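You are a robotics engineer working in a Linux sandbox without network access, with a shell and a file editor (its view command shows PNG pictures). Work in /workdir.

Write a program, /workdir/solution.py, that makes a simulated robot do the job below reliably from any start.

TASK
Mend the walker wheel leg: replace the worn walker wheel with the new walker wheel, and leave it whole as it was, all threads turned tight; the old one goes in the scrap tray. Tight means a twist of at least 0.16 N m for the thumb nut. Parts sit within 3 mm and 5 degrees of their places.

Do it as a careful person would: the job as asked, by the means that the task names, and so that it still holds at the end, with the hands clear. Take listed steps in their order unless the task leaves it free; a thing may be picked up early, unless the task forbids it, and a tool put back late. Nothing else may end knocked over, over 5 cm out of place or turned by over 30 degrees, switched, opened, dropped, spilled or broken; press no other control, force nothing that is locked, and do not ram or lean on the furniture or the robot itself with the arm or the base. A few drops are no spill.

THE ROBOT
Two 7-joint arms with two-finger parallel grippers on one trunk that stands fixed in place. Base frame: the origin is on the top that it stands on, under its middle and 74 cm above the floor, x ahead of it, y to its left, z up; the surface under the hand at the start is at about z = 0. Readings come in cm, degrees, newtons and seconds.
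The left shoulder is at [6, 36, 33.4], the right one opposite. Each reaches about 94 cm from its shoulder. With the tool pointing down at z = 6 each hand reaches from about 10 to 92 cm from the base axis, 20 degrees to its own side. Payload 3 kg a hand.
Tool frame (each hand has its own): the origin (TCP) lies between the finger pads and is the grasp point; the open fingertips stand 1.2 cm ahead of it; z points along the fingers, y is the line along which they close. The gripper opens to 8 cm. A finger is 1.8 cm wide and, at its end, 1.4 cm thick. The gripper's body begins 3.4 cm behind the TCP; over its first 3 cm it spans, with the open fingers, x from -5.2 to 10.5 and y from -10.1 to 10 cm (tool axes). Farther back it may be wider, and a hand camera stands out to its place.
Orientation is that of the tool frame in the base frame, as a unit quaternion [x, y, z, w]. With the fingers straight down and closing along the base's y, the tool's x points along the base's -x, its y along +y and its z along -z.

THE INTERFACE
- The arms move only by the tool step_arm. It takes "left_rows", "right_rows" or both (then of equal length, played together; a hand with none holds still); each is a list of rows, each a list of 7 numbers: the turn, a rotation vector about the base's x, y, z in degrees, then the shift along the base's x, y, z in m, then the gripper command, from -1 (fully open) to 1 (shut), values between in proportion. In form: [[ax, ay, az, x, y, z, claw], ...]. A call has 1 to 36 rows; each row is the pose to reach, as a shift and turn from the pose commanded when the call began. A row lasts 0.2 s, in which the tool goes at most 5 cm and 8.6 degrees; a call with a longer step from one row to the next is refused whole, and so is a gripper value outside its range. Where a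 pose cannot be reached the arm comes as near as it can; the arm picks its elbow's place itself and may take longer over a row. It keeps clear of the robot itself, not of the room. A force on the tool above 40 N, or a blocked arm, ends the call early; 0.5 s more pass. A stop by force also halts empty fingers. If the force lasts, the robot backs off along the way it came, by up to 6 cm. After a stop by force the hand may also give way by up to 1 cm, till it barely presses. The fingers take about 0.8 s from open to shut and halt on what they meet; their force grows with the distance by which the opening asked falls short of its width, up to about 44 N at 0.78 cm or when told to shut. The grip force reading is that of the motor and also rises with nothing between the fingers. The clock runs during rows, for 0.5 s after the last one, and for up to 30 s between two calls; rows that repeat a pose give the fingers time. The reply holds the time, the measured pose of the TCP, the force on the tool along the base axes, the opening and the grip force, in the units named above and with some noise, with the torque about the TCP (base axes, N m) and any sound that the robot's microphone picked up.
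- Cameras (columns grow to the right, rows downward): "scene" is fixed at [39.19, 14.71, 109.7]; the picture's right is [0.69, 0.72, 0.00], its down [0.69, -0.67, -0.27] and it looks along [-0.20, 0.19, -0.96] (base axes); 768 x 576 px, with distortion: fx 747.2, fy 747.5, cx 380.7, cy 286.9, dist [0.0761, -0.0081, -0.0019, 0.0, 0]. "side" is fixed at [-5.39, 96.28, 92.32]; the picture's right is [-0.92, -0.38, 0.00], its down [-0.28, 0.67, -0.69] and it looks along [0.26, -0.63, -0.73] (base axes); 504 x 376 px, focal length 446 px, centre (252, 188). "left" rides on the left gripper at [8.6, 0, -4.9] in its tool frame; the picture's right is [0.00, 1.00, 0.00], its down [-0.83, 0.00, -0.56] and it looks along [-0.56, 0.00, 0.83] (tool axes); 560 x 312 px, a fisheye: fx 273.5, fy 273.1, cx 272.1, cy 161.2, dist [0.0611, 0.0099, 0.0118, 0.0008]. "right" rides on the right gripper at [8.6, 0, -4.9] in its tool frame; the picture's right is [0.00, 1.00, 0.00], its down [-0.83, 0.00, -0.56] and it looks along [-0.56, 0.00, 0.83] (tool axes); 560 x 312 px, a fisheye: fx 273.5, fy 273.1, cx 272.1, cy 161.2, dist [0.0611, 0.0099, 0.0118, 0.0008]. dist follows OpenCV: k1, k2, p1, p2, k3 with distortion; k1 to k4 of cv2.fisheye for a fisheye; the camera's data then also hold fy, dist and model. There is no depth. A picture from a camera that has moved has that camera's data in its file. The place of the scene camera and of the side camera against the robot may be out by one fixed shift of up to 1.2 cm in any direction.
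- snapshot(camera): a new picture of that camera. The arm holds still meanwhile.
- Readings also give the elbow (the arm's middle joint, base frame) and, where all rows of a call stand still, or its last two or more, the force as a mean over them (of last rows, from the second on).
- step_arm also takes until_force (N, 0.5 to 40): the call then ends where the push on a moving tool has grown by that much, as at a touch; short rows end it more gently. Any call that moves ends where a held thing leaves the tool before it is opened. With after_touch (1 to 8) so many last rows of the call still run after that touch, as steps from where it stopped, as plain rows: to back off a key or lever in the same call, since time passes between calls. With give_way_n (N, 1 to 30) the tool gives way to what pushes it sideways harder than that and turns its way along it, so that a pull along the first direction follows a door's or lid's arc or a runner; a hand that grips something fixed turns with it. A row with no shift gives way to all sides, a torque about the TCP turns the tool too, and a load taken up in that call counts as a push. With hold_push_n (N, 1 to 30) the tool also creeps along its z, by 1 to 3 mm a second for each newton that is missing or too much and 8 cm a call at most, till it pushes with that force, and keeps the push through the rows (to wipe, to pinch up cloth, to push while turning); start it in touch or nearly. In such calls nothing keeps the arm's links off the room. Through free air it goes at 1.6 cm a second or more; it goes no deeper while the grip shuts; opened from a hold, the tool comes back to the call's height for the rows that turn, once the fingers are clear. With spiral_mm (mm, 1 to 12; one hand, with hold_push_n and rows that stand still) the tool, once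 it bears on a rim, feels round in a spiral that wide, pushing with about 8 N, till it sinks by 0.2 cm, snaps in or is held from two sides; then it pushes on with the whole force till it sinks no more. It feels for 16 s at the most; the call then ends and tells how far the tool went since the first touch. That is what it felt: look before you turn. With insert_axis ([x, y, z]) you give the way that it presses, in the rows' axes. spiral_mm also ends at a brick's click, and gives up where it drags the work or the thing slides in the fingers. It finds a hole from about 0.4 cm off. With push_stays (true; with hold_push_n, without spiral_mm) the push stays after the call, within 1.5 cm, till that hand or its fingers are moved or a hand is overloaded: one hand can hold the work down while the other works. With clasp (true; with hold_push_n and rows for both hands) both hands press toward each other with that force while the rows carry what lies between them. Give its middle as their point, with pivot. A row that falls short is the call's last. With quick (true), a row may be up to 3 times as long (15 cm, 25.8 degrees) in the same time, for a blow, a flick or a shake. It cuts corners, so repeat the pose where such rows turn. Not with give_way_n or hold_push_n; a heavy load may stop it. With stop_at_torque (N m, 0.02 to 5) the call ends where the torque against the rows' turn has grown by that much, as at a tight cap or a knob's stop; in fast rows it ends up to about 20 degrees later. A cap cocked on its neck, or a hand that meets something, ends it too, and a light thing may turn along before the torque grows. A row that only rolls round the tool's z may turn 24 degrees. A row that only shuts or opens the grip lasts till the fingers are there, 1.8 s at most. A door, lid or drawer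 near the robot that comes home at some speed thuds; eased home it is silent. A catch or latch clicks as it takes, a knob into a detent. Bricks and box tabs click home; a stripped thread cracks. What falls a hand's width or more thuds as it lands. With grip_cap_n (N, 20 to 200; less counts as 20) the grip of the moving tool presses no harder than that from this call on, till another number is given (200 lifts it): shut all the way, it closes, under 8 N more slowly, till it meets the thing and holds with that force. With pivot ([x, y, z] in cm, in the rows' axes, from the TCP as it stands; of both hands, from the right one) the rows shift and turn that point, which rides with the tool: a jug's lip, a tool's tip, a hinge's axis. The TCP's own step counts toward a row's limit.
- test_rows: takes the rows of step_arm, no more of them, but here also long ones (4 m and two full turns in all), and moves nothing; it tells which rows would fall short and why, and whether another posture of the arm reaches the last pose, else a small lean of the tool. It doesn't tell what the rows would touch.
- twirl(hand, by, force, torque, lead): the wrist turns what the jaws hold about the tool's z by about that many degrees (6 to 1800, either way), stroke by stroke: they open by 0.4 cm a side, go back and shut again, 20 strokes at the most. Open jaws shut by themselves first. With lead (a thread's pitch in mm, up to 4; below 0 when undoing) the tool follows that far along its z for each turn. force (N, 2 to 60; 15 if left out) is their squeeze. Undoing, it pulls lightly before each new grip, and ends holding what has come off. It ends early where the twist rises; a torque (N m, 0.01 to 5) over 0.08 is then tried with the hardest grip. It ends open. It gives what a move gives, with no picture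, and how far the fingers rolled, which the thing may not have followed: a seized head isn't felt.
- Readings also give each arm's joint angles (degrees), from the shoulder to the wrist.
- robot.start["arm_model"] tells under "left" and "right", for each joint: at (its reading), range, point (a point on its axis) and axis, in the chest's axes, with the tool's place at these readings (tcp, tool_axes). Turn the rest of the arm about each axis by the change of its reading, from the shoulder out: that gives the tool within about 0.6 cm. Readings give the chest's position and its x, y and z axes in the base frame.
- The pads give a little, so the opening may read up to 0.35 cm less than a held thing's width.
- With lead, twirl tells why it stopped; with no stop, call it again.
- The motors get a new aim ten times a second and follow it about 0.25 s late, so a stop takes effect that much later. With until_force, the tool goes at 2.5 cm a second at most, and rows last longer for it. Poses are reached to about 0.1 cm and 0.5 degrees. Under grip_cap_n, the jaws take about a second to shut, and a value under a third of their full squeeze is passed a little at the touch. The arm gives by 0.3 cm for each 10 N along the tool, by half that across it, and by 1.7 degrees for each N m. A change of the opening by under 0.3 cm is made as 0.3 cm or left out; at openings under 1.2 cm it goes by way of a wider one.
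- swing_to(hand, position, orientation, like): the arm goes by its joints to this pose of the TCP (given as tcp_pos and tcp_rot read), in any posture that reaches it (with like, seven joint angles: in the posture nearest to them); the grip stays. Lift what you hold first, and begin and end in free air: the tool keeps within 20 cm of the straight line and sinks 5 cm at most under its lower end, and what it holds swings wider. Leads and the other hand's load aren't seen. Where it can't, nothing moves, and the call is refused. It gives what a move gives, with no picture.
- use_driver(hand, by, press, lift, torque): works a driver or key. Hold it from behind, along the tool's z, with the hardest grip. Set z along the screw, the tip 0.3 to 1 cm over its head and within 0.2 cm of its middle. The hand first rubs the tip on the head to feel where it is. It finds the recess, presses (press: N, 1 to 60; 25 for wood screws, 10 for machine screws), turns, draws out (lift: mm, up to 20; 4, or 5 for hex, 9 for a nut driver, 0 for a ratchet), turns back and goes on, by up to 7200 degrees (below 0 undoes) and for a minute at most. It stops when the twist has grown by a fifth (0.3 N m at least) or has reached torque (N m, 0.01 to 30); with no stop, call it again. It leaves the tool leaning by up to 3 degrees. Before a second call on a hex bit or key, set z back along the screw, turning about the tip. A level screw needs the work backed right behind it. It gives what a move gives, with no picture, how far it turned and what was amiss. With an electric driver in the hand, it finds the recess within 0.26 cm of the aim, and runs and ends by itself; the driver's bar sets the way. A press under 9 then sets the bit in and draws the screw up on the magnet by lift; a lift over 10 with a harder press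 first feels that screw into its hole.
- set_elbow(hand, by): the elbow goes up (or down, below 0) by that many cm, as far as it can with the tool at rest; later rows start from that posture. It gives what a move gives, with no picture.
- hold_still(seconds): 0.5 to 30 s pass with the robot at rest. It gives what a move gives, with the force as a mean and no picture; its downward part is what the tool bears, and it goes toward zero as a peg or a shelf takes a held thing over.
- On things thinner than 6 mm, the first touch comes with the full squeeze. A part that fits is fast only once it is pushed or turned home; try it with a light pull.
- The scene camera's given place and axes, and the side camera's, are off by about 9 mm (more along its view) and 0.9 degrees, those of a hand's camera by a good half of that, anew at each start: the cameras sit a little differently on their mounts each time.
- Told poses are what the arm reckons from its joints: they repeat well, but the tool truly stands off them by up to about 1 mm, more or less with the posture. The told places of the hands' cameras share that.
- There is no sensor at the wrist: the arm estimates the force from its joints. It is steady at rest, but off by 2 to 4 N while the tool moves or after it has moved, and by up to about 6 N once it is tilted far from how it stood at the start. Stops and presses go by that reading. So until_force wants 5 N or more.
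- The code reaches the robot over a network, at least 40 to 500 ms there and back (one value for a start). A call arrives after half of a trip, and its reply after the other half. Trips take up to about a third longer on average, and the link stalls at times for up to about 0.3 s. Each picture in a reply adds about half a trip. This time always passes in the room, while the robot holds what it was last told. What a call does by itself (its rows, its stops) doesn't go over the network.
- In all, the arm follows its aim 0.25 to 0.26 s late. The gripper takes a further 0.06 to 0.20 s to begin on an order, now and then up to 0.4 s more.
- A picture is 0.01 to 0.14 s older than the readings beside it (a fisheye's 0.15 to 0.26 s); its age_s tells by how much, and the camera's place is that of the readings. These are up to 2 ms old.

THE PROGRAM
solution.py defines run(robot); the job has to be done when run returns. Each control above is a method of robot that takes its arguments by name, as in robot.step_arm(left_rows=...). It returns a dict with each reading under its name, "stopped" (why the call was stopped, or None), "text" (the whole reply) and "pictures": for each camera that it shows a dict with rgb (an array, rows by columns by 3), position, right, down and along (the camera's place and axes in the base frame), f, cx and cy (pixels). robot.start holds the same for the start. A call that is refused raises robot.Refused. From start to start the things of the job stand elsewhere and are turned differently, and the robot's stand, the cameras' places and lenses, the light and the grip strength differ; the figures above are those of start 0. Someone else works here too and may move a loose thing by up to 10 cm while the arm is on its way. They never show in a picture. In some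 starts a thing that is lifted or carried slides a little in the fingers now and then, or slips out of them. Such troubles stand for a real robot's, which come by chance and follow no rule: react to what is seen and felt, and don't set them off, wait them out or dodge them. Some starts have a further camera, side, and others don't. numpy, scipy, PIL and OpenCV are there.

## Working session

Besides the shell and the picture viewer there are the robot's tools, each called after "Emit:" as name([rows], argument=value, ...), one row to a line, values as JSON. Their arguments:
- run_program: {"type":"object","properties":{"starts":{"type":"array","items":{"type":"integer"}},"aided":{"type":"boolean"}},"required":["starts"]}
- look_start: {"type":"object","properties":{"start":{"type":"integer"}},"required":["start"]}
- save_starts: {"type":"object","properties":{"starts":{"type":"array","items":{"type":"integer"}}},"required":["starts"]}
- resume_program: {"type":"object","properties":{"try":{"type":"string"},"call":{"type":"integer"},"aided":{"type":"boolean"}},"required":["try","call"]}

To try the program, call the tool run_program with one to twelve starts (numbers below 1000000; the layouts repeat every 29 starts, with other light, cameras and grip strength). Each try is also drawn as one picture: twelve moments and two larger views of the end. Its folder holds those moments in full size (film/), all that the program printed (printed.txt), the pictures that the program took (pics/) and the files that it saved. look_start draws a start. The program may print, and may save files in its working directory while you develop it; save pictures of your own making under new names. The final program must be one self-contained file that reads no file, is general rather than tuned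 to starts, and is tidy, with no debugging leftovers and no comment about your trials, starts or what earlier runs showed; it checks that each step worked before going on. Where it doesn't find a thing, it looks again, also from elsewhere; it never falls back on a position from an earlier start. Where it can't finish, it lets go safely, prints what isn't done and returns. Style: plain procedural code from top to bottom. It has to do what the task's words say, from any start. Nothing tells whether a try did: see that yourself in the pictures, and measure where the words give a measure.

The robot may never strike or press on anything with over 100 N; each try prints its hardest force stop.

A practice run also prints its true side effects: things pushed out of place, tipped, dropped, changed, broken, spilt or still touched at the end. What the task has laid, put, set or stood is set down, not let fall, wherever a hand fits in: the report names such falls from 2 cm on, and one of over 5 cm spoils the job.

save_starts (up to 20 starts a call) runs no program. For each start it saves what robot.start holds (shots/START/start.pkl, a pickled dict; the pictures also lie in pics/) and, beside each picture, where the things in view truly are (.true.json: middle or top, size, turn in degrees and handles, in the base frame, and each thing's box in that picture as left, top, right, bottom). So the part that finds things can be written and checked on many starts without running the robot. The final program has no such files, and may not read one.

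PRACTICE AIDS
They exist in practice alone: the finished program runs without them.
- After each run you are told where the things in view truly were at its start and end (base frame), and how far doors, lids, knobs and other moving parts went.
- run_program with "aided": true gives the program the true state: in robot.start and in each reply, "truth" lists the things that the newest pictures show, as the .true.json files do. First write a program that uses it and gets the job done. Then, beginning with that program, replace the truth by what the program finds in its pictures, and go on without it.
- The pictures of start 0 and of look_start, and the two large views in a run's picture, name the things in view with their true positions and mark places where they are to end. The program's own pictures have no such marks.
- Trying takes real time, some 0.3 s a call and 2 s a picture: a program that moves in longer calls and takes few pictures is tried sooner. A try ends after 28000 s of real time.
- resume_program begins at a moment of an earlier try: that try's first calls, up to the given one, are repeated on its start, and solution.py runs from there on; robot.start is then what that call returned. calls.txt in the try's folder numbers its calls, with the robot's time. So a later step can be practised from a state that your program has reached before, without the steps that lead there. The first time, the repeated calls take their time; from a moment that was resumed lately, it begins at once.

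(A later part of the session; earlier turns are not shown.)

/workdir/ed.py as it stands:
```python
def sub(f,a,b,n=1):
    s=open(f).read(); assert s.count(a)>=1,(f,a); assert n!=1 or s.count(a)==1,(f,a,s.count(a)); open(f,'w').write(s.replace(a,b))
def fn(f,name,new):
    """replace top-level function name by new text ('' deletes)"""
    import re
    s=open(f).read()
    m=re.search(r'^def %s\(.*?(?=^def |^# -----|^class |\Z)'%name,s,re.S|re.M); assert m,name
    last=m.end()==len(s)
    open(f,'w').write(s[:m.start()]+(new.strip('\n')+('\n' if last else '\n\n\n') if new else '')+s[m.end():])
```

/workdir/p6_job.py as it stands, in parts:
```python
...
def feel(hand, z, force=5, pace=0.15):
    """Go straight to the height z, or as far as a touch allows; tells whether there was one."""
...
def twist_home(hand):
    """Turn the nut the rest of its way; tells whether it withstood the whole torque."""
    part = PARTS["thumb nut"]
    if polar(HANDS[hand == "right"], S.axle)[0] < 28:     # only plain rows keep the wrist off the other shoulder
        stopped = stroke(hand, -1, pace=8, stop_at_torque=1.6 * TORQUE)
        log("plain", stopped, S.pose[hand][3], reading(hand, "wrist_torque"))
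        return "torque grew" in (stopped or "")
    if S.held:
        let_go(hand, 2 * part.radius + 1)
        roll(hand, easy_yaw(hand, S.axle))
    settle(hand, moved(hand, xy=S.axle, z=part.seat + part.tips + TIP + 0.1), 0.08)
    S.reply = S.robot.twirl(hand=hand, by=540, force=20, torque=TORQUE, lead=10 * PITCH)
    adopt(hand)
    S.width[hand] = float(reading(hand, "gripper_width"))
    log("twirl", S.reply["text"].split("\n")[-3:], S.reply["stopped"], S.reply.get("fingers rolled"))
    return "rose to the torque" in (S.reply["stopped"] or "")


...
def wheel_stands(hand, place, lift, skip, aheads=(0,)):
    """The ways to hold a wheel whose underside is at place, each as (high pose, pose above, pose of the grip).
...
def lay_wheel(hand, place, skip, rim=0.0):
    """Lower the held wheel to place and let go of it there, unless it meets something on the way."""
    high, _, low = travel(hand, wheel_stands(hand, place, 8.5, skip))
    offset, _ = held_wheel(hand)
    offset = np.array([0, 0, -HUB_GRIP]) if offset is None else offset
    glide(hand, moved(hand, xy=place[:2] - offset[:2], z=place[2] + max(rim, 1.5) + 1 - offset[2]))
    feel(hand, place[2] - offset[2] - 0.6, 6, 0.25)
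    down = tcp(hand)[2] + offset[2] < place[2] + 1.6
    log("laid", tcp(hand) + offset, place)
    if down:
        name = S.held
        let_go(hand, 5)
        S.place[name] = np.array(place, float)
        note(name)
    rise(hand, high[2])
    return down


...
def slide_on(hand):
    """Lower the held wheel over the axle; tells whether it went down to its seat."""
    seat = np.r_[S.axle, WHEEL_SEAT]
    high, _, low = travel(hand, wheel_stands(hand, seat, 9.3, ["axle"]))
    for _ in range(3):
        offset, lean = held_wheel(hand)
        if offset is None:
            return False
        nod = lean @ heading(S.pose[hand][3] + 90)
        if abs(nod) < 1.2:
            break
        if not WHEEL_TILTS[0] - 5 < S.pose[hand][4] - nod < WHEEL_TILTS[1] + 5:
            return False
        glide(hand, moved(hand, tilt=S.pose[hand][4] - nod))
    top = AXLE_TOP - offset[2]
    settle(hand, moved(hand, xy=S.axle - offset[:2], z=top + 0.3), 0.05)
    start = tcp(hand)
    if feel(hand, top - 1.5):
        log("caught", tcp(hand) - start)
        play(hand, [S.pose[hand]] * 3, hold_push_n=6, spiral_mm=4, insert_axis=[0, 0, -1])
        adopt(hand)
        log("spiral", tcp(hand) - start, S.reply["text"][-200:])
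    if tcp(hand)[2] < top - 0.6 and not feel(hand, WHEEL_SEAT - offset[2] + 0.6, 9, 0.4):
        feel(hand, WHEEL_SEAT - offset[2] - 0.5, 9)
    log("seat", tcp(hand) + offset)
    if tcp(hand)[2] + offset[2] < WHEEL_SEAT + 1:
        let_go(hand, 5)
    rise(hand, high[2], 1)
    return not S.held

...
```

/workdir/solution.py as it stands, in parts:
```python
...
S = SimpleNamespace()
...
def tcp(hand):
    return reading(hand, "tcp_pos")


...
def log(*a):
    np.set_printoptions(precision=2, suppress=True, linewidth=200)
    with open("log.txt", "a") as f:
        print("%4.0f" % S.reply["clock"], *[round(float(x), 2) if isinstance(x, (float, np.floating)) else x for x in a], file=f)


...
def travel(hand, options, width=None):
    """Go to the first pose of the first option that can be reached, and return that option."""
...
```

```bash
cd /workdir && sed -i 's/stop_at_torque=1.6 \* TORQUE/stop_at_torque=1.5 * TORQUE/' p6_job.py && mkdir -p bak11 && cp p*.py bak11/ && cat release.py && python3 release.py && wc -l solution.py && grep -n "log(\|keep(\|open(\|pickle\|truth\|print(" solution.py; awk 'length>125' solution.py | wc -l; python3 -m pyflakes solution.py
```

```text
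"""Build solution.py without the development log."""
import ast, re, glob
parts = ["p1_core.py", "p0_const.py", "p2_eyes.py", "p3_shapes.py", "p4_parts.py", "p5_plan.py", "p6_job.py"]
lines = "".join(open(p).read() for p in parts).split("\n")
def is_dev(node):
    return isinstance(node, ast.Expr) and isinstance(node.value, ast.Call) and getattr(node.value.func, "id", "") in ("log", "keep")
tree = ast.parse("\n".join(lines))
drop = set()
for node in ast.walk(tree):
    if is_dev(node) or isinstance(node, ast.If) and not node.orelse and all(is_dev(n) for n in node.body):
        drop |= set(range(node.lineno - 1, node.end_lineno))
text = "\n".join(l for i, l in enumerate(lines) if i not in drop)
assert not re.search(r"(?<![.\w])(log|keep)\(", text)
open("solution.py", "w").write(text)
compile(text, "solution.py", "exec")
print(len(text.split("\n")), "lines")
1645 lines
1644 solution.py
327:        light = cv2.GaussianBlur(np.log(brightness(view) + 15), (0, 0), 0.6)
383:    red, green, blue = np.log(pic["rgb"].astype(np.float32) + 8).transpose(2, 0, 1)
500:    return 70 * np.log(pic["rgb"].astype(np.float32) + 20)
1641:        print(f"Stopped: {trouble}. Not done:", ", ".join(step[0] for step in steps))
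1644:        print("Done.")
0
python3.13: No module named pyflakes
```

```bash
cd /workdir && sed -n '/^# The wheel: radii/,/^# -* keeping clear/p' solution.py
```

```text
# The wheel: radii, and heights over its underside.
TYRE, RIM_OUT, RIM_IN, RIM_TOP, HUB_TOP = 6.25, 5.16, 4.6, 2.25, 3.4
HUB_GRIP, WHEEL_TILTS = 3.75, (34, 42)   # the hand leans so that the axle passes its palm
# The jig: heights over the table, and the clamps' distances from the axle.
WHEEL_SEAT, AXLE_TOP, CLAMP_TOP, CLAMPS = 6.4, 14.2, 6.5, (10.1, 24.2)
TRAY_HALF, TRAY_TOP, TRAY_FLOOR = 8.5, 3.5, 0.4
LEAFLET = (21, 9.65, -5.5, 26.5)     # half length, half depth, its ridge's offset and height
# The small parts from the top of the axle down. foot and face are the heights of the edges of the
# round side, seat that of the underside on the axle, tips that of the fingertips in a grip.
# holes lists the circles on the upper (1) and the lower (-1) end as (radius, height, end), and
# grooves the heights of those round the side.
PARTS = {
    "axle cap": SimpleNamespace(colour="blue", radius=0.88, foot=0, face=1.45, seat=13.2, tips=0.2, sided=True,
                                holes=[(0.42, 0, -1)], grooves=[0.95]),
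    "thumb nut": SimpleNamespace(colour="brass", radius=1.5, foot=0.35, face=1.38, seat=11.5, tips=0.15, sided=True,
                                 holes=[(0.45, 1.38, 1), (0.45, 0, -1), (0.72, 0, -1)], grooves=[]),
    "washer": SimpleNamespace(colour="steel", radius=1.35, foot=0, face=0.25, seat=11.2, tips=-0.1, sided=False,
                              holes=[(0.45, 0.25, 1), (0.45, 0, -1)], grooves=[]),
    "spacer": SimpleNamespace(colour="black", radius=0.96, foot=0, face=1.4, seat=9.8, tips=0.3, sided=False,
                              holes=[(0.52, 1.4, 1), (0.52, 0, -1)], grooves=[]),
}
TABLE_TILTS = (-32, -16, 0, 16, 32, 47)   # as far as the hand can lean with its fingertips on the table
PITCH, THREAD_TOP = 0.125, 12.28     # the nut leaves its thread with its underside at THREAD_TOP
STROKE, TORQUE = 270, 0.28
WHEELS = WORN, NEW = "worn wheel", "new wheel"
# The hand as balls (x, y, z, radius) in the tool's axes: body, camera and wrist.
HAND_BALLS = ([(x, y, z, r) for y in (-7.6, -4, 0, 4, 7.6) for x, z, r in ((0, -5.9, 2.5), (0, -9, 2.8))]
              + [(x, y, z, r) for y in (-1.5, 1.5) for x, z, r in ((-3.3, -5.5, 2.1), (-3.3, -8, 2.1), (8.3, -5.6, 2.2))]
              + [(x, y, -4.7, 1.1) for x in (-1, 1) for y in (-9, 9)] + [(5, 0, -9, 2.5)]
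              + [(0, 0, -15, 5.5), (0, 0, -21, 6), (0, 0, -26, 5.5)])
LEAST_GAP, LEAST_MARGIN = 0.4, -6
CAMERA, SIGHT = np.array([8.6, 0, -4.9]), np.array([-0.56, 0, 0.83])
SURVEY = ([42, -6, 40, 0, 12], [26, -4, 38, 0, 34], [28, 20, 38, 30, 17], [36, -20, 38, 0, 17])

# ---------------------------------------------------------------- cameras

def look(hand):
    pic = S.robot.snapshot(camera=hand)["pictures"][hand]
    return dict(pic, hand=hand, position=np.array(pic["position"], float))


def camera(pic, error=None):
    """The true place and axes of a hand camera; error is its shift and turn on the mount."""
    error = S.mount[pic["hand"]] if error is None else error
    axes = np.array([pic["right"], pic["down"], pic["along"]])
    return pic["position"] + error[:3] @ axes, cv2.Rodrigues(np.radians(error[3:]))[0].T @ axes


def fisheye(pic, angle):
    return angle * np.polyval([*pic["dist"][::-1], 1], angle ** 2)


def project(pic, points, error=None):
    eye, axes = camera(pic, error)
    p = (np.asarray(points) - eye) @ axes.T
    off = np.hypot(p[..., 0], p[..., 1]) + 1e-9
    scale = fisheye(pic, np.arctan2(off, p[..., 2])) / off
    return np.stack([pic["cx"] + pic["f"] * scale * p[..., 0],
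                     pic["cy"] + pic["fy"] * scale * p[..., 1]], -1)


def inside(pic, pixels, border=2):
    height, width = pic["rgb"].shape[:2]
    return ((pixels > border) & (pixels < [width - 1 - border, height - 1 - border])).all(-1)


def plan_view(pic, middle, half, z, step, image=None):
    """The picture as a map of the level z: its colours, what is in view, and each cell's place."""
    ticks = np.arange(-round(half / step), round(half / step) + 1) * step
    grid = np.stack(np.meshgrid(middle[0] + ticks, middle[1] + ticks), -1)
    pixels = project(pic, np.dstack([grid, np.full(grid.shape[:2], z)])).astype(np.float32)
    image = pic["rgb"].astype(np.float32) if image is None else image.astype(np.float32)
    view = cv2.remap(image, pixels, None, cv2.INTER_LINEAR, borderMode=cv2.BORDER_REPLICATE)
    return view, inside(pic, pixels), grid


def circle(centre, radius, count=90):
    angles = np.linspace(0, 2 * np.pi, count, endpoint=False)
    return np.asarray(centre) + radius * np.stack([np.cos(angles), np.sin(angles), 0 * angles], -1)


def posed(points, v):
    """The points of a round thing whose axis goes through v[:3] and leans by v[3:5]."""
    return v[:3] + points @ cv2.Rodrigues(np.radians([*v[3:5], 0]))[0].T


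def ahead(points):
    """The points, moved a little round the upright axis."""
    return points + 0.001 * np.cross([0, 0, 1], points)


def outward(pixels, pixels_ahead):
    along = pixels_ahead - pixels
    return along[..., ::-1] * [-1, 1] / np.linalg.norm(along, axis=-1, keepdims=True)


def brightness(rgb):
    return rgb @ np.array([0.3, 0.55, 0.15], np.float32)


def find_edges(pic, image, points, v, reach, sign=0):
    """The strongest step in image near each point of a round thing posed by v, as (points, pixels, normals)."""
    pixels = project(pic, posed(points, v))
    normals = outward(pixels, project(pic, posed(ahead(points), v)))
    ticks = np.arange(-reach - 2, reach + 2.01, 0.25)
    at = pixels[:, None] + normals[:, None] * ticks[:, None]
    layers = np.atleast_3d(image).transpose(2, 0, 1)
    slopes = np.array([4 * gaussian_filter1d(map_coordinates(layer, [at[..., 1], at[..., 0]], order=1,
                                                             mode="nearest"), 3, order=1) for layer in layers])
    slope = sign * slopes[0] if sign else np.linalg.norm(slopes, axis=0)
    peak = 8 + slope[:, 8:-8].argmax(1)
    a, b, c = (slope[np.arange(len(peak)), peak + k] for k in (-1, 0, 1))
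    offset = ticks[peak] + 0.125 * np.clip((a - c) / (a - 2 * b + c - 1e-9), -1, 1)
    good = (b > 2.5) & (b >= a) & (b >= c) & inside(pic, pixels)
    return points[good], (pixels + normals * offset[:, None])[good], normals[good]


def misses(pic, edges, v, error=None):
    points, pixels, normals = edges
    return ((project(pic, posed(points, v), error) - pixels) * normals).sum(1)


def fit_round(pic, edges_of, guess, slack, reaches):
    """Fit place and lean of a round thing, each within about its slack; also gives how many edge points agree."""
    start = v = np.r_[guess, 0, 0][:5]
    for reach in reaches:
        edges = edges_of(v, reach)
        if len(edges[0]) < 10:
            return v, 0
        fit = least_squares(lambda d: np.r_[misses(pic, edges, start + slack * d), 0.3 * d],
                            (v - start) / np.maximum(slack, 1e-9), loss="cauchy", f_scale=reach / 3)
        v = start + slack * fit.x
    return v, np.sum(abs(misses(pic, edges, v)) < 0.8)


# ---------------------------------------------------------------- seeing the wheels

def ring_kernels(rings, step):
    """Kernels that sum the outward slope round each (radius, weight)."""
    size = int(max(r for r, _ in rings) / step) + 3
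    x, y = np.meshgrid(*[np.arange(-size, size + 1) * step] * 2)
    off = np.hypot(x, y) + 1e-9
    bands = [np.exp(-0.5 * ((off - r) / (0.6 * step)) ** 2) for r, _ in rings]
    total = sum(band * weight / band.sum() for band, (_, weight) in zip(bands, rings))
    return (total * x / off).astype(np.float32), (total * y / off).astype(np.float32)


def spot_rim(pic, middle, half, levels, step, avoid=None):
    """The best match for a wheel's light rim round middle: its score and its centre."""
    kx, ky = ring_kernels([(RIM_OUT, -0.55), (RIM_IN, 0.45)], step)
    best = (0.0, None)
    for z in levels:
        view, seen, grid = plan_view(pic, middle, half + RIM_OUT, z, step)
        light = cv2.GaussianBlur(np.log(brightness(view) + 15), (0, 0), 0.6)
        gy, gx = np.gradient(light)
        weight = seen / np.sqrt(gx ** 2 + gy ** 2 + 0.03 ** 2)
        score = cv2.filter2D(gx * weight, -1, kx) + cv2.filter2D(gy * weight, -1, ky)
        score[np.abs(grid - middle[:2]).max(-1) > half] = 0
        if avoid is not None:
            score[np.linalg.norm(grid - avoid[:2], axis=-1) < TYRE] = 0
        at = np.unravel_index(score.argmax(), score.shape)
        if score[at] > best[0]:
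            best = (float(score[at]), np.r_[grid[at], z])
    return best


def rim_edges(pic, v, reach):
    light = brightness(pic["rgb"].astype(np.float32))
    found = [find_edges(pic, light, circle([0, 0, 0], radius, 120), v, reach, sign)
             for radius, sign in ((RIM_OUT, -1), (RIM_IN, 1))]
    return [np.concatenate(column) for column in zip(*found)]


def fit_wheel(pic, guess, slack):
    """The centre and lean of a wheel's rim, or None."""
    v, agree = fit_round(pic, lambda v, reach: rim_edges(pic, v, reach), guess, np.array(slack), (6, 4, 3, 2))
    return v if agree > 70 else None


def fit_mount(hand, pics, guess):
    """Fit the camera's error on its mount and the wheel's centre to several views of one wheel."""
    S.mount[hand] = np.zeros(6)
    sightings = [spot_rim(pic, guess, 4, guess[2] + np.arange(-2.4, 2.5, 0.4), 0.15) for pic in pics]
    usable = [(pic, at) for pic, (score, at) in zip(pics, sightings) if score > 0.4]
    if len(usable) < 3:
        return None

    def rough(v):
        misses = [at + camera(pic, np.r_[v[:3], 0, 0, 0])[0] - pic["position"] - [*v[3:], guess[2]]
                  for pic, at in usable]
        return np.r_[np.ravel(misses), 0.05 * v[:3]]

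    v = least_squares(rough, np.r_[0, 0, 0, guess[:2]], loss="soft_l1", f_scale=0.3).x
    v = np.r_[v[:3], 0, 0, 0, v[3:]]
    for reach in (5, 4, 3, 2):
        S.mount[hand] = v[:6]
        found = [(pic, rim_edges(pic, np.r_[v[6:], guess[2], 0, 0], reach)) for pic, _ in usable]

        def fine(v):
            return np.concatenate([misses(pic, edges, np.r_[v[6:], guess[2], 0, 0], v[:6]) for pic, edges in found])

        v = least_squares(lambda v: np.r_[fine(v), np.repeat(v[3:6] * 0.6, 9)], v, loss="cauchy", f_scale=reach / 3).x
    S.mount[hand] = v[:6]
    return np.r_[v[6:], guess[2]] if np.median(abs(fine(v))) < 0.6 else None

# ---------------------------------------------------------------- seeing by colour

def tints(pic):
    """How much more red, blue and light each pixel has than the wood of the table."""
    red, green, blue = np.log(pic["rgb"].astype(np.float32) + 8).transpose(2, 0, 1)
    red, blue = red - green, blue - green
    wood = (red > 0.08) & (blue < -0.15) & (red + blue < 0.1)
    return [layer - np.median(layer[wood] if wood.any() else layer) for layer in (red, blue, green)]


def ramp(value, low, high):
    return np.clip((value - low) / (high - low), 0, 1)


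def colour(pic, name):
    """How well each pixel fits the named colour, from 0 to 1."""
    red, blue, light = tints(pic)
    if name == "red":
        return ramp(red + blue, 0.1, 0.3) * ramp(red, -0.12, -0.02)
    if name == "blue":
        return ramp(blue - red, 0.7, 0.95)
    if name == "white":
        return ramp(blue - red, 0.3, 0.5) * ramp(light, -0.3, 0)
    if name == "black":
        return ramp(light, -0.3, -0.8) * ramp(blue - red + light / 4, 0.85, 0.6) * ramp(blue - red, -0.1, 0.15)
    if name == "steel":
        return ramp(blue - red, 0, 0.3)
    if name == "brass":
        return np.maximum(ramp(blue, 0, -0.25), ramp(light, 0.3, 0.5))
    return ramp(np.hypot(red, blue), 0.3, 0.18) * ramp(light, -1.3, -0.9)


def lattice(*ticks):
    return np.stack(np.meshgrid(*ticks, indexing="ij"), -1).reshape(-1, len(ticks))


def placed(points, places):
    """The points of a thing that stands at each of the places (x, y, yaw)."""
    x, y, yaw = np.moveaxis(np.asarray(places, float), -1, 0)[..., None]
    cos, sin = heading(yaw)
    px, py, pz = np.asarray(points, float).T
    return np.stack([x + cos * px - sin * py, y + sin * px + cos * py, pz + 0 * x], -1)


def sample(pic, image, pixels):
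    """The image at these pixels, and zero outside of it."""
    seen = inside(pic, pixels)
    u, v = np.moveaxis(np.rint(pixels).astype(int) * seen[..., None], -1, 0)
    return image[v, u] * seen


def match(pics, name, solids, places, steps):
    """How well, and at which place, convex solids best cover the named colour."""
    images = [((colour(pic, name) - 0.4) * pic.get("open", 1))[::2, ::2].astype(np.float32) for pic in pics]
    solids = [np.unique((solid[:, None] + solid).reshape(-1, 3) / 2, axis=0) for solid in solids]

    def cover(place):
        gain = area = 0
        for pic, image in zip(pics, images):
            mask = np.zeros(image.shape, np.uint8)
            for solid in solids:
                outline = cv2.convexHull(np.int32(project(pic, placed(solid, place)) * 8))
                cv2.fillConvexPoly(mask, outline, 1, shift=4)
            count = cv2.countNonZero(mask)
            gain, area = gain + cv2.mean(image, mask)[0] * count, area + count
        return gain, gain / (0.6 * area + 20)

    for shrink in (0.6, 0.6, 0.3, 0.3, 0.15, 0.08, 0.04, 0):
        gains, fits = np.array([cover(place) for place in places]).T
        best = places[gains.argmax()]
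        places = np.unique(best + lattice(*[[-1, 0, 1]] * 3) * steps * shrink, axis=0)
    return fits[gains.argmax()], best


def spot_tray(pics, middle, half):
    box = lattice([-TRAY_HALF, TRAY_HALF], [-TRAY_HALF, TRAY_HALF], [0, TRAY_TOP])
    ticks = np.arange(-half, half + 1, 4)
    return match(pics, "red", [box], lattice(middle[0] + ticks, middle[1] + ticks, [0, 30, 60]), [4, 4, 25])


def spot_jig(pic, axle):
    """The axle's place and the way that the leg points from it, by the two blue clamps."""
    clamps = [lattice([x - 1.2, x + 1.2], [-3, 3], [2, CLAMP_TOP]) for x in CLAMPS]
    return match([pic], "blue", clamps, lattice([axle[0]], [axle[1]], np.arange(0, 360, 4)), [0, 0, 4])


def spot_leaflet(pics, jig):
    """The leaflet that stands beside the jig."""
    half_length, half_depth, ridge, top = LEAFLET
    ends = [-half_length, half_length]
    tent = np.vstack([lattice(ends, [-half_depth, half_depth], [0]), lattice(ends, [ridge], [top])])
    near = lattice(np.arange(0, 33, 3), np.arange(-32, -14, 2), np.arange(-15, 16, 5))
    return match(pics, "white", [tent], np.c_[placed(near, jig)[:, :2], jig[2] + near[:, 2]], [3, 3, 5])

# ---------------------------------------------------------------- seeing the small parts

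def unit(vectors):
    return vectors / (np.linalg.norm(vectors, axis=-1, keepdims=True) + 1e-9)


def waist(part):
    """The height of the middle of a part's round side."""
    return (part.foot + part.face) / 2


def outline(part, count):
    """Points on a part's edges, its underside at the origin, and which show from +x above and from +x below."""
    rings = [(part.radius, part.face, 1), (part.radius, part.foot, -1), *part.holes]
    circles = [circle([0, 0, z], radius, count if radius == part.radius else count // 2) for radius, z, _ in rings]
    points, ends = np.vstack(circles), np.repeat([end for *_, end in rings], [len(ring) for ring in circles])
    in_front = (points[:, 0] > 0.4 * part.radius) & (np.arange(len(points)) < 2 * count)
    return points, (ends > 0) | in_front, (ends < 0) | in_front


def on_side(part, places):
    """The points of a part's round side at these (angle, height)."""
    return np.reshape([[*part.radius * heading(angle), z] for angle, z in places], (-1, 3))


def contrast(pic):
    """The picture on a scale that shows steps alike in light and in shade."""
    return 70 * np.log(pic["rgb"].astype(np.float32) + 20)


def rater(pic, part, blur):
    """A function that tells how well the part fits the picture at given middles and axes: on average, and in sum."""
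    gy, gx = np.gradient(cv2.GaussianBlur(contrast(pic), (0, 0), blur), axis=(0, 1))
    slope = gx + 1j * gy
    grain = (slope ** 2).sum(2) / ((abs(slope) ** 2).sum(2) + 9 / blur)
    tone = cv2.blur(colour(pic, part.colour), (3, 3)) * pic.get("open", 1)
    rings, above, below = outline(part, 24)
    heights = np.linspace(part.foot, part.face, 6)[1:-1]
    lines = on_side(part, [*product((-90, 90), heights), *product((-50, -17, 17, 50), heights[::2])])
    grooves = on_side(part, product(range(-60, 61, 15), part.grooves))
    models = [np.vstack([rings, grooves, lines]), np.vstack([ahead(rings), ahead(grooves), lines + 0.001 * UP]),
              circle([0, 0, waist(part)], 0.72 * part.radius, 8)]

    def rate(middles, axes):
        sight = unit(camera(pic)[0] - middles)
        end_on = (sight * axes).sum(1, keepdims=True)
        front = unit(sight - end_on * axes)
        frames = np.stack([front, np.cross(axes, front), axes], 1)
        pixels, onward, body = (project(pic, middles[:, None] + (model - [0, 0, waist(part)]) @ frames) for model in models)
        weights = np.c_[np.where(end_on > 0, above, below), np.repeat(1 - end_on ** 2, len(grooves) + len(lines), 1)]
        agree = (sample(pic, grain, pixels) * (outward(pixels, onward) @ [1, -1j]) ** 2).real
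        agree *= ramp(sample(pic, tone, body).mean(1, keepdims=True), -0.2, 0.5)
        return np.array([np.average(agree, 1, weights), ((agree - 0.3) * weights).sum(1)])

    return rate, tone


def spot_part(pic, part, place, half, lying=False):
    """The best match for a part that stands, or perhaps lies, on the level of place: its score and its middle."""
    rate, tone = rater(pic, part, 1.0)
    step = np.linalg.norm(camera(pic)[0] - place) / pic["f"] * 2
    ticks = np.arange(-half, half + step, step)
    middles = lattice(place[0] + ticks, place[1] + ticks, [place[2] + waist(part)])
    size = int(2 * part.radius / step) | 1
    middles = middles[sample(pic, cv2.blur(tone, (size, size)), project(pic, middles)) > 0.15]
    best = (0.0, place)
    for axis in [UP, *circle([0, 0, 0], 1, 16)[:8 if lying else 0]] if len(middles) else []:
        scores = np.concatenate([rate(some, np.tile(axis, (len(some), 1)))[0]
                                 for some in np.array_split(middles, len(middles) // 4000 + 1)])
        best = max(best, (scores.max(), middles[scores.argmax()]), key=lambda found: found[0])
    return best


def fit_part(pic, part, guess, slack, reaches=(4, 3, 2)):
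    """The place of an upright part's underside and its lean, and the share of its outline that agrees."""
    points, shown, _ = outline(part, 60)
    x, y = camera(pic)[0][:2] - guess[:2]
    points, image = placed(points[shown], [0, 0, np.degrees(np.arctan2(y, x))]), contrast(pic)
    v, agree = fit_round(pic, lambda v, reach: find_edges(pic, image, points, v, reach), guess, np.array(slack), reaches)
    return v, agree / len(points)


def fit_pose(pics, part, guess):
    """How well, with which middle and with which axis, a part fits the pictures; the first shows it at guess.

    One swarm of trial poses starts from each of many directions of the axis.
    """
    chance = np.random.default_rng(0)
    ray = camera(pics[0])[0] - guess
    starts = unit(np.array([axis for axis in product((-1, 0, 1), repeat=3) if any(axis)]))
    swarms, shape = np.arange(len(starts))[:, None], (len(starts), 500)
    middles = guess + chance.uniform(-0.8, 2.5, (*shape, 1)) * ray / ray[2] + chance.normal(0, 0.2, (*shape, 3))
    axes = unit(starts[:, None] + chance.normal(0, 0.2, middles.shape))
    for blur, spread in ((3, 0.15), (2, 0.1), (1.5, 0.08), (1.2, 0.06), (1, 0.04), (1, 0.03), (1, 0.02), (1, 0.01)):
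        rates = [rater(pic, part, blur)[0](middles.reshape(-1, 3), axes.reshape(-1, 3)) for pic in pics]
        scores, gains = np.mean(rates, 0).reshape(2, len(starts), -1)
        at = np.unravel_index(gains.argmax(), gains.shape)
        best = scores[at], middles[at], axes[at]
        kept = swarms, np.repeat(np.argsort(-gains, 1)[:, :6], 20, 1)
        middles = middles[kept] + chance.normal(0, spread, middles[kept].shape)
        axes = unit(axes[kept] + chance.normal(0, 1.2 * spread, middles.shape))
    return best

# ---------------------------------------------------------------- keeping clear
```

```bash
cd /workdir && cat > unused.py <<'EOF'
import ast, re
src=open("solution.py").read(); tree=ast.parse(src)
for f in ast.walk(tree):
    if isinstance(f, ast.FunctionDef):
        st={n.id for n in ast.walk(f) if isinstance(n,ast.Name) and isinstance(n.ctx,ast.Store)}|{a.arg for a in f.args.args}
        ld={n.id for n in ast.walk(f) if isinstance(n,ast.Name) and isinstance(n.ctx,ast.Load)}
        if st-ld-{"_"}: print(f.name, st-ld-{"_"})
ld={n.id for n in ast.walk(tree) if isinstance(n,ast.Name) and isinstance(n.ctx,ast.Load)}
for n in tree.body:
    names=[]
    if isinstance(n,(ast.FunctionDef,ast.ClassDef)): names=[n.name]
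    elif isinstance(n,ast.Assign): names=[x.id for t in n.targets for x in ast.walk(t) if isinstance(x,ast.Name)]
    elif isinstance(n,(ast.Import,ast.ImportFrom)): names=[a.asname or a.name for a in n.names]
    for k in names:
        if k not in ld: print("top", k)
for k in set(re.findall(r"\bS\.(\w+)",src)):
    if len(re.findall(r"\bS\.%s\b"%k,src))<2: print("S."+k)
EOF
python3 unused.py; grep -n "#" solution.py | grep -v -- "-----"
```

```text
lay_wheel {'low'}
slide_on {'low', 'start'}
top run
20:TIP = 1.2                    # the fingertips, ahead of the TCP
174:# The wheel: radii, and heights over its underside.
176:HUB_GRIP, WHEEL_TILTS = 3.75, (34, 42)   # the hand leans so that the axle passes its palm
177:# The jig: heights over the table, and the clamps' distances from the axle.
180:LEAFLET = (21, 9.65, -5.5, 26.5)     # half length, half depth, its ridge's offset and height
181:# The small parts from the top of the axle down. foot and face are the heights of the edges of the
182:# round side, seat that of the underside on the axle, tips that of the fingertips in a grip.
183:# holes lists the circles on the upper (1) and the lower (-1) end as (radius, height, end), and
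184:# grooves the heights of those round the side.
195:TABLE_TILTS = (-32, -16, 0, 16, 32, 47)   # as far as the hand can lean with its fingertips on the table
196:PITCH, THREAD_TOP = 0.125, 12.28     # the nut leaves its thread with its underside at THREAD_TOP
199:# The hand as balls (x, y, z, radius) in the tool's axes: body, camera and wrist.
614:    S.blocks["bench"] = [block(jig, (-200, 200), (-200, -35), (-9, 200)),     # the wall behind it
615:                         block(jig, (-200, -42), (-200, 200), (-9, 9)),       # the other work on it
1273:    if polar(HANDS[hand == "right"], S.axle)[0] < 28:     # only plain rows keep the wrist off the other shoulder
1315:        stand_down(hand)     # it may come to light under the worn wheel
```

```bash
cd /workdir && python3 - <<'EOF'
from ed import *
sub("p6_job.py", "    high, _, low = travel(hand, wheel_stands(hand, place, 8.5, skip))", "    high = travel(hand, wheel_stands(hand, place, 8.5, skip))[0]")
sub("p6_job.py", '''    high, _, low = travel(hand, wheel_stands(hand, seat, 9.3, ["axle"]))''', '''    high = travel(hand, wheel_stands(hand, seat, 9.3, ["axle"]))[0]''')
sub("p6_job.py", '''    start = tcp(hand)
    if feel(hand, top - 1.5):
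        log("caught", tcp(hand) - start)
''', '''    if feel(hand, top - 1.5):
        log("caught", tcp(hand))
''')
sub("p6_job.py", '''log("spiral", tcp(hand) - start, S.reply''', '''log("spiral", tcp(hand), S.reply''')
EOF
cp p*.py bak11/; python3 release.py && python3 unused.py; cp solution.py release_a.py
```

```text
1644 lines
top run
```

Emit:
run_program(starts=[284,285,286,287,288,289,290,291,292,293,294,295])

```text
start 284: the program ran to its end; ended at 791 s after 390 calls; force stops 0; side effects: none; picture: runs/065_start284/film.png
truly, at the start (base frame, cm): new walker wheel middle [11.1, -21.2, 1.7], turned -156.0 degrees; spacer bush middle [36.0, -1.0, 10.5], turned -90.0 degrees; axle washer middle [36.0, -1.0, 11.3], turned -90.0 degrees; thumb nut middle [36.0, -1.0, 12.2], turned -90.0 degrees; axle cap middle [36.0, -1.0, 14.1], turned -90.0 degrees; worn walker wheel middle [36.0, -1.0, 8.1], turned -90.0 degrees; scrap top [32.7, -16.6, 0.4], turned -100.0 degrees; wheel leaflet middle [55.4, 13.5, 13.3], turned -89.0 degrees; knurled knob middle [41.0, -46.0, 1.0], turned -90.0 degrees; window lid middle [33.0, -47.5, 1.2], turned -90.0 degrees; scrap tray middle [32.7, -16.6, 1.8], turned -100.0 degrees
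truly, at the end (base frame, cm): new walker wheel middle [35.9, -1.0, 8.1], turned -123.0 degrees; spacer bush middle [35.9, -1.0, 10.5], turned -46.0 degrees; thumb nut middle [36.0, -1.0, 12.2], turned -51.0 degrees; axle cap middle [36.0, -1.0, 14.1], turned -17.0 degrees; worn walker wheel middle [32.6, -16.6, 2.1], turned -133.0 degrees; scrap top [32.7, -16.6, 0.4], turned -100.0 degrees; wheel leaflet middle [55.4, 13.5, 13.3], turned -89.0 degrees; scrap tray middle [32.7, -16.6, 1.8], turned -100.0 degrees; peg board middle [23.5, 15.0, 0.9], turned -90.0 degrees
Done.

start 285: the program ran to its end; ended at 772 s after 392 calls; force stops 0; side effects: none; picture: runs/065_start285/film.png
truly, at the start (base frame, cm): new walker wheel middle [5.9, -18.8, 1.7], turned 86.0 degrees; spacer bush middle [36.0, 4.0, 10.5], turned -90.0 degrees; axle washer middle [36.0, 4.0, 11.3], turned -90.0 degrees; thumb nut middle [36.0, 4.0, 12.2], turned -90.0 degrees; axle cap middle [36.0, 4.0, 14.1], turned -90.0 degrees; worn walker wheel middle [36.0, 4.0, 8.1], turned -90.0 degrees; scrap top [40.6, -22.2, 0.4], turned -105.0 degrees; wheel leaflet middle [57.7, 18.2, 13.3], turned -95.0 degrees; scrap tray middle [40.6, -22.2, 1.8], turned -105.0 degrees; knurled knob middle [41.0, -41.0, 1.0], turned -90.0 degrees; window lid middle [33.0, -42.5, 1.2], turned -90.0 degrees; tablet stand middle [78.1, 41.7, 54.5], turned 85.0 degrees
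truly, at the end (base frame, cm): new walker wheel middle [36.0, 4.0, 8.1], turned 90.0 degrees; spacer bush middle [36.0, 4.1, 10.5], turned -106.0 degrees; axle washer middle [35.9, 4.0, 11.3], turned 75.0 degrees; thumb nut middle [36.0, 4.0, 12.2], turned -82.0 degrees; axle cap middle [36.0, 4.0, 14.1], turned -73.0 degrees; worn walker wheel middle [40.5, -22.2, 2.1], turned -91.0 degrees; scrap top [40.6, -22.2, 0.4], turned -105.0 degrees; wheel leaflet middle [57.7, 18.2, 13.3], turned -95.0 degrees; peg board middle [23.5, 20.0, 0.9], turned -90.0 degrees; scrap tray middle [40.6, -22.2, 1.8], turned -105.0 degrees
Done.

start 286: the program ran to its end; ended at 726 s after 416 calls; force stops 0; side effects: none; picture: runs/065_start286/film.png
truly, at the start (base frame, cm): new walker wheel middle [15.5, -8.1, 1.7], turned -127.0 degrees; spacer bush middle [36.0, 14.0, 10.5], turned -90.0 degrees; axle washer middle [36.0, 14.0, 11.3], turned -90.0 degrees; thumb nut middle [36.0, 14.0, 12.2], turned -90.0 degrees; axle cap middle [36.0, 14.0, 14.1], turned -90.0 degrees; worn walker wheel middle [36.0, 14.0, 8.1], turned -90.0 degrees; scrap top [39.9, -12.7, 0.4], turned -119.0 degrees; wheel leaflet middle [58.2, 23.9, 13.3], turned -92.0 degrees; peg board middle [23.5, 30.0, 0.9], turned -90.0 degrees; scrap tray middle [39.9, -12.7, 1.8], turned -119.0 degrees; knurled knob middle [41.0, -31.0, 1.0], turned -90.0 degrees
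truly, at the end (base frame, cm): new walker wheel middle [36.0, 14.0, 8.1], turned -125.0 degrees; spacer bush middle [36.1, 14.0, 10.5], turned -113.0 degrees; axle washer middle [36.1, 14.0, 11.3], turned 81.0 degrees; thumb nut middle [36.0, 14.0, 12.2], turned 168.0 degrees; axle cap middle [36.0, 14.0, 14.1], turned -121.0 degrees; worn walker wheel middle [40.1, -12.9, 2.1], turned -95.0 degrees; scrap top [39.9, -12.7, 0.4], turned -119.0 degrees; wheel leaflet middle [58.2, 23.9, 13.3], turned -92.0 degrees; peg board middle [23.5, 30.0, 0.9], turned -90.0 degrees; scrap tray middle [39.9, -12.7, 1.8], turned -119.0 degrees
Done.

start 287: the program ran to its end; ended at 730 s after 366 calls; force stops 0; side effects: none; picture: runs/065_start287/film.png
truly, at the start (base frame, cm): new walker wheel middle [19.5, -14.9, 1.7], turned 172.0 degrees; spacer bush middle [36.0, 4.0, 10.5], turned -90.0 degrees; axle washer middle [36.0, 4.0, 11.3], turned -90.0 degrees; thumb nut middle [36.0, 4.0, 12.2], turned -90.0 degrees; axle cap middle [36.0, 4.0, 14.1], turned -90.0 degrees; worn walker wheel middle [36.0, 4.0, 8.1], turned -90.0 degrees; scrap top [39.0, -14.6, 0.4], turned 7.0 degrees; wheel leaflet middle [61.9, 14.5, 13.3], turned -90.0 degrees; knurled knob middle [41.0, -41.0, 1.0], turned -90.0 degrees; scrap tray middle [39.0, -14.6, 1.8], turned 7.0 degrees
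truly, at the end (base frame, cm): new walker wheel middle [36.0, 4.0, 8.1], turned -130.0 degrees; spacer bush middle [36.0, 3.9, 10.5], turned 89.0 degrees; axle washer middle [36.1, 4.0, 11.3], turned 89.0 degrees; thumb nut middle [36.0, 4.0, 12.2], turned -60.0 degrees; axle cap middle [36.0, 4.0, 14.1], turned -92.0 degrees; worn walker wheel middle [39.0, -14.7, 2.1], turned -80.0 degrees; scrap top [39.0, -14.6, 0.4], turned 7.0 degrees; scrap tray middle [39.0, -14.6, 1.8], turned 7.0 degrees; wheel leaflet middle [61.9, 14.5, 13.3], turned -90.0 degrees; peg board middle [23.5, 20.0, 0.9], turned -90.0 degrees
Done.

start 288: the program ran to its end; ended at 756 s after 386 calls; force stops 0; side effects: none; picture: runs/065_start288/film.png
truly, at the start (base frame, cm): new walker wheel middle [15.5, -9.0, 1.7], turned -154.0 degrees; spacer bush middle [36.0, 4.0, 10.5], turned -90.0 degrees; axle washer middle [36.0, 4.0, 11.3], turned -90.0 degrees; thumb nut middle [36.0, 4.0, 12.2], turned -90.0 degrees; axle cap middle [36.0, 4.0, 14.1], turned -90.0 degrees; worn walker wheel middle [36.0, 4.0, 8.1], turned -90.0 degrees; scrap top [52.6, -12.0, 0.4], turned -105.0 degrees; wheel leaflet middle [54.9, 26.6, 13.3], turned -91.0 degrees; scrap tray middle [52.6, -12.0, 1.8], turned -105.0 degrees; knurled knob middle [41.0, -41.0, 1.0], turned -90.0 degrees
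truly, at the end (base frame, cm): new walker wheel middle [36.0, 4.1, 8.1], turned -153.0 degrees; spacer bush middle [36.0, 4.0, 10.5], turned -76.0 degrees; axle washer middle [36.1, 4.0, 11.3], turned -135.0 degrees; thumb nut middle [36.0, 4.0, 12.2], turned 44.0 degrees; axle cap middle [36.0, 4.0, 14.1], turned 120.0 degrees; worn walker wheel middle [52.6, -12.1, 2.1], turned -55.0 degrees; scrap top [52.6, -12.0, 0.4], turned -105.0 degrees; peg board middle [23.5, 20.0, 0.9], turned -90.0 degrees; wheel leaflet middle [54.9, 26.6, 13.3], turned -91.0 degrees; scrap tray middle [52.6, -12.0, 1.8], turned -105.0 degrees
Done.

start 289: the program ran to its end; ended at 605 s after 336 calls; force stops 0; side effects: none; picture: runs/065_start289/film.png
truly, at the start (base frame, cm): new walker wheel middle [17.8, -5.8, 1.7], turned 72.0 degrees; spacer bush middle [36.0, 4.0, 10.5], turned -90.0 degrees; axle washer middle [36.0, 4.0, 11.3], turned -90.0 degrees; thumb nut middle [36.0, 4.0, 12.2], turned -90.0 degrees; axle cap middle [36.0, 4.0, 14.1], turned -90.0 degrees; worn walker wheel middle [36.0, 4.0, 8.1], turned -90.0 degrees; scrap top [39.5, -14.7, 0.4], turned -116.0 degrees; wheel leaflet middle [57.5, 26.0, 13.3], turned -101.0 degrees; scrap tray middle [39.5, -14.7, 1.8], turned -116.0 degrees
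truly, at the end (base frame, cm): new walker wheel middle [36.0, 4.0, 8.1], turned 80.0 degrees; spacer bush middle [36.0, 4.0, 10.5], turned -91.0 degrees; axle washer middle [36.0, 4.1, 11.3], turned -91.0 degrees; thumb nut middle [36.0, 4.0, 12.2], turned -62.0 degrees; axle cap middle [36.0, 4.0, 14.1], turned -92.0 degrees; worn walker wheel middle [39.4, -14.6, 2.1], turned -81.0 degrees; scrap top [39.5, -14.7, 0.4], turned -116.0 degrees; scrap tray middle [39.5, -14.7, 1.8], turned -116.0 degrees; peg board middle [23.5, 20.0, 0.9], turned -90.0 degrees; wheel leaflet middle [57.5, 26.0, 13.3], turned -101.0 degrees
Done.

start 290: the program ran to its end; ended at 673 s after 362 calls; force stops 0; side effects: none; picture: runs/065_start290/film.png
truly, at the start (base frame, cm): new walker wheel middle [4.1, 16.4, 1.7], turned 166.0 degrees; spacer bush middle [31.0, 39.0, 10.5], turned -90.0 degrees; axle washer middle [31.0, 39.0, 11.3], turned -90.0 degrees; thumb nut middle [31.0, 39.0, 12.2], turned -90.0 degrees; axle cap middle [31.0, 39.0, 14.1], turned -90.0 degrees; worn walker wheel middle [31.0, 39.0, 8.1], turned -90.0 degrees; scrap top [25.8, 19.0, 0.4], turned -177.0 degrees; wheel leaflet middle [53.4, 54.6, 13.3], turned -99.0 degrees; knurled knob middle [36.0, -6.0, 1.0], turned -90.0 degrees; window lid middle [28.0, -7.5, 1.2], turned -90.0 degrees; cup wheel middle [36.5, -20.5, 1.5], turned -50.0 degrees; peg board middle [18.5, 55.0, 0.9], turned -90.0 degrees; scrap tray middle [25.8, 19.0, 1.8], turned -177.0 degrees
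truly, at the end (base frame, cm): new walker wheel middle [31.0, 39.0, 8.1], turned 145.0 degrees; spacer bush middle [31.0, 39.1, 10.5], turned 4.0 degrees; axle washer middle [31.0, 39.0, 11.3], turned -118.0 degrees; thumb nut middle [31.0, 39.0, 12.2], turned 135.0 degrees; axle cap middle [31.0, 39.0, 14.1], turned -88.0 degrees; worn walker wheel middle [25.7, 19.1, 2.1], turned -102.0 degrees; scrap top [25.8, 19.0, 0.4], turned -177.0 degrees; wheel leaflet middle [53.4, 54.6, 13.3], turned -99.0 degrees; scrap tray middle [25.8, 19.0, 1.8], turned -177.0 degrees; peg board middle [18.5, 55.0, 0.9], turned -90.0 degrees
Done.

start 291: the program ran to its end; ended at 834 s after 419 calls; force stops 0; side effects: none; picture: runs/065_start291/film.png
truly, at the start (base frame, cm): new walker wheel middle [23.4, -24.7, 1.7], turned 158.0 degrees; spacer bush middle [36.0, 4.0, 10.5], turned -90.0 degrees; axle washer middle [36.0, 4.0, 11.3], turned -90.0 degrees; thumb nut middle [36.0, 4.0, 12.2], turned -90.0 degrees; axle cap middle [36.0, 4.0, 14.1], turned -90.0 degrees; worn walker wheel middle [36.0, 4.0, 8.1], turned -90.0 degrees; scrap top [21.2, -3.2, 0.4], turned -83.0 degrees; wheel leaflet middle [58.1, 14.7, 13.3], turned -84.0 degrees; knurled knob middle [41.0, -41.0, 1.0], turned -90.0 degrees
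truly, at the end (base frame, cm): new walker wheel middle [36.0, 4.0, 8.1], turned -115.0 degrees; spacer bush middle [36.0, 4.0, 10.5], turned -15.0 degrees; axle washer middle [36.0, 4.1, 11.3], turned -33.0 degrees; thumb nut middle [36.0, 4.0, 12.2], turned 150.0 degrees; axle cap middle [36.0, 4.0, 14.1], turned -60.0 degrees; worn walker wheel middle [21.1, -3.2, 2.1], turned -98.0 degrees; scrap top [21.2, -3.2, 0.4], turned -83.0 degrees; wheel leaflet middle [58.1, 14.7, 13.3], turned -84.0 degrees; scrap tray middle [21.2, -3.2, 1.8], turned -83.0 degrees; peg board middle [23.5, 20.0, 0.9], turned -90.0 degrees
Done.

start 292: the program ran to its end; ended at 635 s after 370 calls; force stops 0; side effects: none; picture: runs/065_start292/film.png
truly, at the start (base frame, cm): new walker wheel middle [24.0, 8.3, 1.7], turned -161.0 degrees; spacer bush middle [36.0, 14.0, 10.5], turned -90.0 degrees; axle washer middle [36.0, 14.0, 11.3], turned -90.0 degrees; thumb nut middle [36.0, 14.0, 12.2], turned -90.0 degrees; axle cap middle [36.0, 14.0, 14.1], turned -90.0 degrees; worn walker wheel middle [36.0, 14.0, 8.1], turned -90.0 degrees; scrap top [38.2, -12.6, 0.4], turned -109.0 degrees; wheel leaflet middle [56.3, 25.7, 13.3], turned -96.0 degrees; scrap tray middle [38.2, -12.6, 1.8], turned -109.0 degrees
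truly, at the end (base frame, cm): new walker wheel middle [36.0, 14.0, 8.1], turned -160.0 degrees; spacer bush middle [36.0, 14.1, 10.5], turned -92.0 degrees; axle washer middle [36.0, 14.0, 11.3], turned 91.0 degrees; thumb nut middle [36.0, 14.0, 12.2], turned 166.0 degrees; axle cap middle [36.0, 14.0, 14.1], turned -91.0 degrees; worn walker wheel middle [38.2, -12.4, 2.1], turned -93.0 degrees; scrap top [38.3, -12.6, 0.4], turned -109.0 degrees; wheel leaflet middle [58.5, 27.0, 13.3], turned -92.0 degrees; peg board middle [23.5, 30.0, 0.9], turned -90.0 degrees; scrap tray middle [38.3, -12.6, 1.8], turned -109.0 degrees
Done.

start 293: the program ran to its end; ended at 679 s after 387 calls; force stops 0; side effects: none; picture: runs/065_start293/film.png
truly, at the start (base frame, cm): new walker wheel middle [3.6, 17.5, 1.7], turned 146.0 degrees; spacer bush middle [31.0, 19.0, 10.5], turned -90.0 degrees; axle washer middle [31.0, 19.0, 11.3], turned -90.0 degrees; thumb nut middle [31.0, 19.0, 12.2], turned -90.0 degrees; axle cap middle [31.0, 19.0, 14.1], turned -90.0 degrees; worn walker wheel middle [31.0, 19.0, 8.1], turned -90.0 degrees; scrap top [35.1, -1.8, 0.4], turned -107.0 degrees; tablet stand middle [73.1, 56.7, 54.5], turned 85.0 degrees; tablet computer middle [74.7, 56.6, 57.1], turned 85.0 degrees; wheel leaflet middle [53.5, 33.1, 13.3], turned -93.0 degrees; scrap tray middle [35.1, -1.8, 1.8], turned -107.0 degrees
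truly, at the end (base frame, cm): new walker wheel middle [31.0, 19.1, 8.1], turned 166.0 degrees; spacer bush middle [31.0, 19.0, 10.5], turned -153.0 degrees; axle washer middle [30.9, 19.1, 11.3], turned 89.0 degrees; thumb nut middle [31.0, 19.0, 12.2], turned 2.0 degrees; axle cap middle [31.0, 19.0, 14.1], turned -77.0 degrees; worn walker wheel middle [35.1, -1.8, 2.1], turned -86.0 degrees; scrap top [35.1, -1.8, 0.4], turned -107.0 degrees; wheel leaflet middle [53.5, 33.1, 13.3], turned -93.0 degrees; peg board middle [18.5, 35.0, 0.9], turned -90.0 degrees; scrap tray middle [35.1, -1.8, 1.8], turned -107.0 degrees; tablet stand middle [73.1, 56.7, 54.5], turned 85.0 degrees; tablet computer middle [74.7, 56.6, 57.1], turned 85.0 degrees
Done.

start 294: the program ran to its end; ended at 696 s after 334 calls; force stops 0; side effects: none; picture: runs/065_start294/film.png
truly, at the start (base frame, cm): new walker wheel middle [16.3, -5.3, 1.7], turned -31.0 degrees; spacer bush middle [36.0, 14.0, 10.5], turned -90.0 degrees; axle washer middle [36.0, 14.0, 11.3], turned -90.0 degrees; thumb nut middle [36.0, 14.0, 12.2], turned -90.0 degrees; axle cap middle [36.0, 14.0, 14.1], turned -90.0 degrees; worn walker wheel middle [36.0, 14.0, 8.1], turned -90.0 degrees; scrap top [37.8, -2.9, 0.4], turned 102.0 degrees; wheel leaflet middle [59.6, 24.7, 13.3], turned -90.0 degrees; peg board middle [23.5, 30.0, 0.9], turned -90.0 degrees; scrap tray middle [37.8, -2.9, 1.8], turned 102.0 degrees; knurled knob middle [41.0, -31.0, 1.0], turned -90.0 degrees
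truly, at the end (base frame, cm): new walker wheel middle [36.0, 14.1, 8.1], turned -34.0 degrees; spacer bush middle [36.0, 13.9, 10.5], turned 164.0 degrees; axle washer middle [36.0, 13.9, 11.3], turned 74.0 degrees; thumb nut middle [36.0, 14.0, 12.2], turned -113.0 degrees; axle cap middle [36.0, 14.0, 14.1], turned -90.0 degrees; worn walker wheel middle [37.7, -3.1, 2.1], turned -113.0 degrees; scrap top [37.8, -2.9, 0.4], turned 102.0 degrees; scrap tray middle [37.8, -2.9, 1.8], turned 102.0 degrees; wheel leaflet middle [59.6, 24.7, 13.3], turned -90.0 degrees; peg board middle [23.5, 30.0, 0.9], turned -90.0 degrees
Done.

start 295: the program ran to its end; ended at 672 s after 351 calls; force stops 0; side effects: none; picture: runs/065_start295/film.png
truly, at the start (base frame, cm): new walker wheel middle [20.4, -20.2, 1.7], turned -116.0 degrees; spacer bush middle [36.0, 4.0, 10.5], turned -90.0 degrees; axle washer middle [36.0, 4.0, 11.3], turned -90.0 degrees; thumb nut middle [36.0, 4.0, 12.2], turned -90.0 degrees; axle cap middle [36.0, 4.0, 14.1], turned -90.0 degrees; worn walker wheel middle [36.0, 4.0, 8.1], turned -90.0 degrees; scrap top [45.2, -15.3, 0.4], turned -65.0 degrees; wheel leaflet middle [57.8, 21.7, 13.3], turned -80.0 degrees; knurled knob middle [41.0, -41.0, 1.0], turned -90.0 degrees; scrap tray middle [45.2, -15.3, 1.8], turned -65.0 degrees; window lid middle [33.0, -42.5, 1.2], turned -90.0 degrees; cup wheel middle [41.5, -55.5, 1.5], turned -50.0 degrees
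truly, at the end (base frame, cm): new walker wheel middle [36.0, 4.1, 8.1], turned -39.0 degrees; spacer bush middle [36.0, 4.1, 10.5], turned -91.0 degrees; axle washer middle [36.0, 4.1, 11.3], turned -91.0 degrees; thumb nut middle [36.0, 4.0, 12.2], turned 21.0 degrees; axle cap middle [36.0, 4.0, 14.1], turned -74.0 degrees; worn walker wheel middle [45.0, -15.2, 2.1], turned -85.0 degrees; scrap top [45.2, -15.3, 0.4], turned -65.0 degrees; wheel leaflet middle [57.8, 21.7, 13.3], turned -80.0 degrees; peg board middle [23.5, 20.0, 0.9], turned -90.0 degrees; scrap tray middle [45.2, -15.3, 1.8], turned -65.0 degrees
Done.
```

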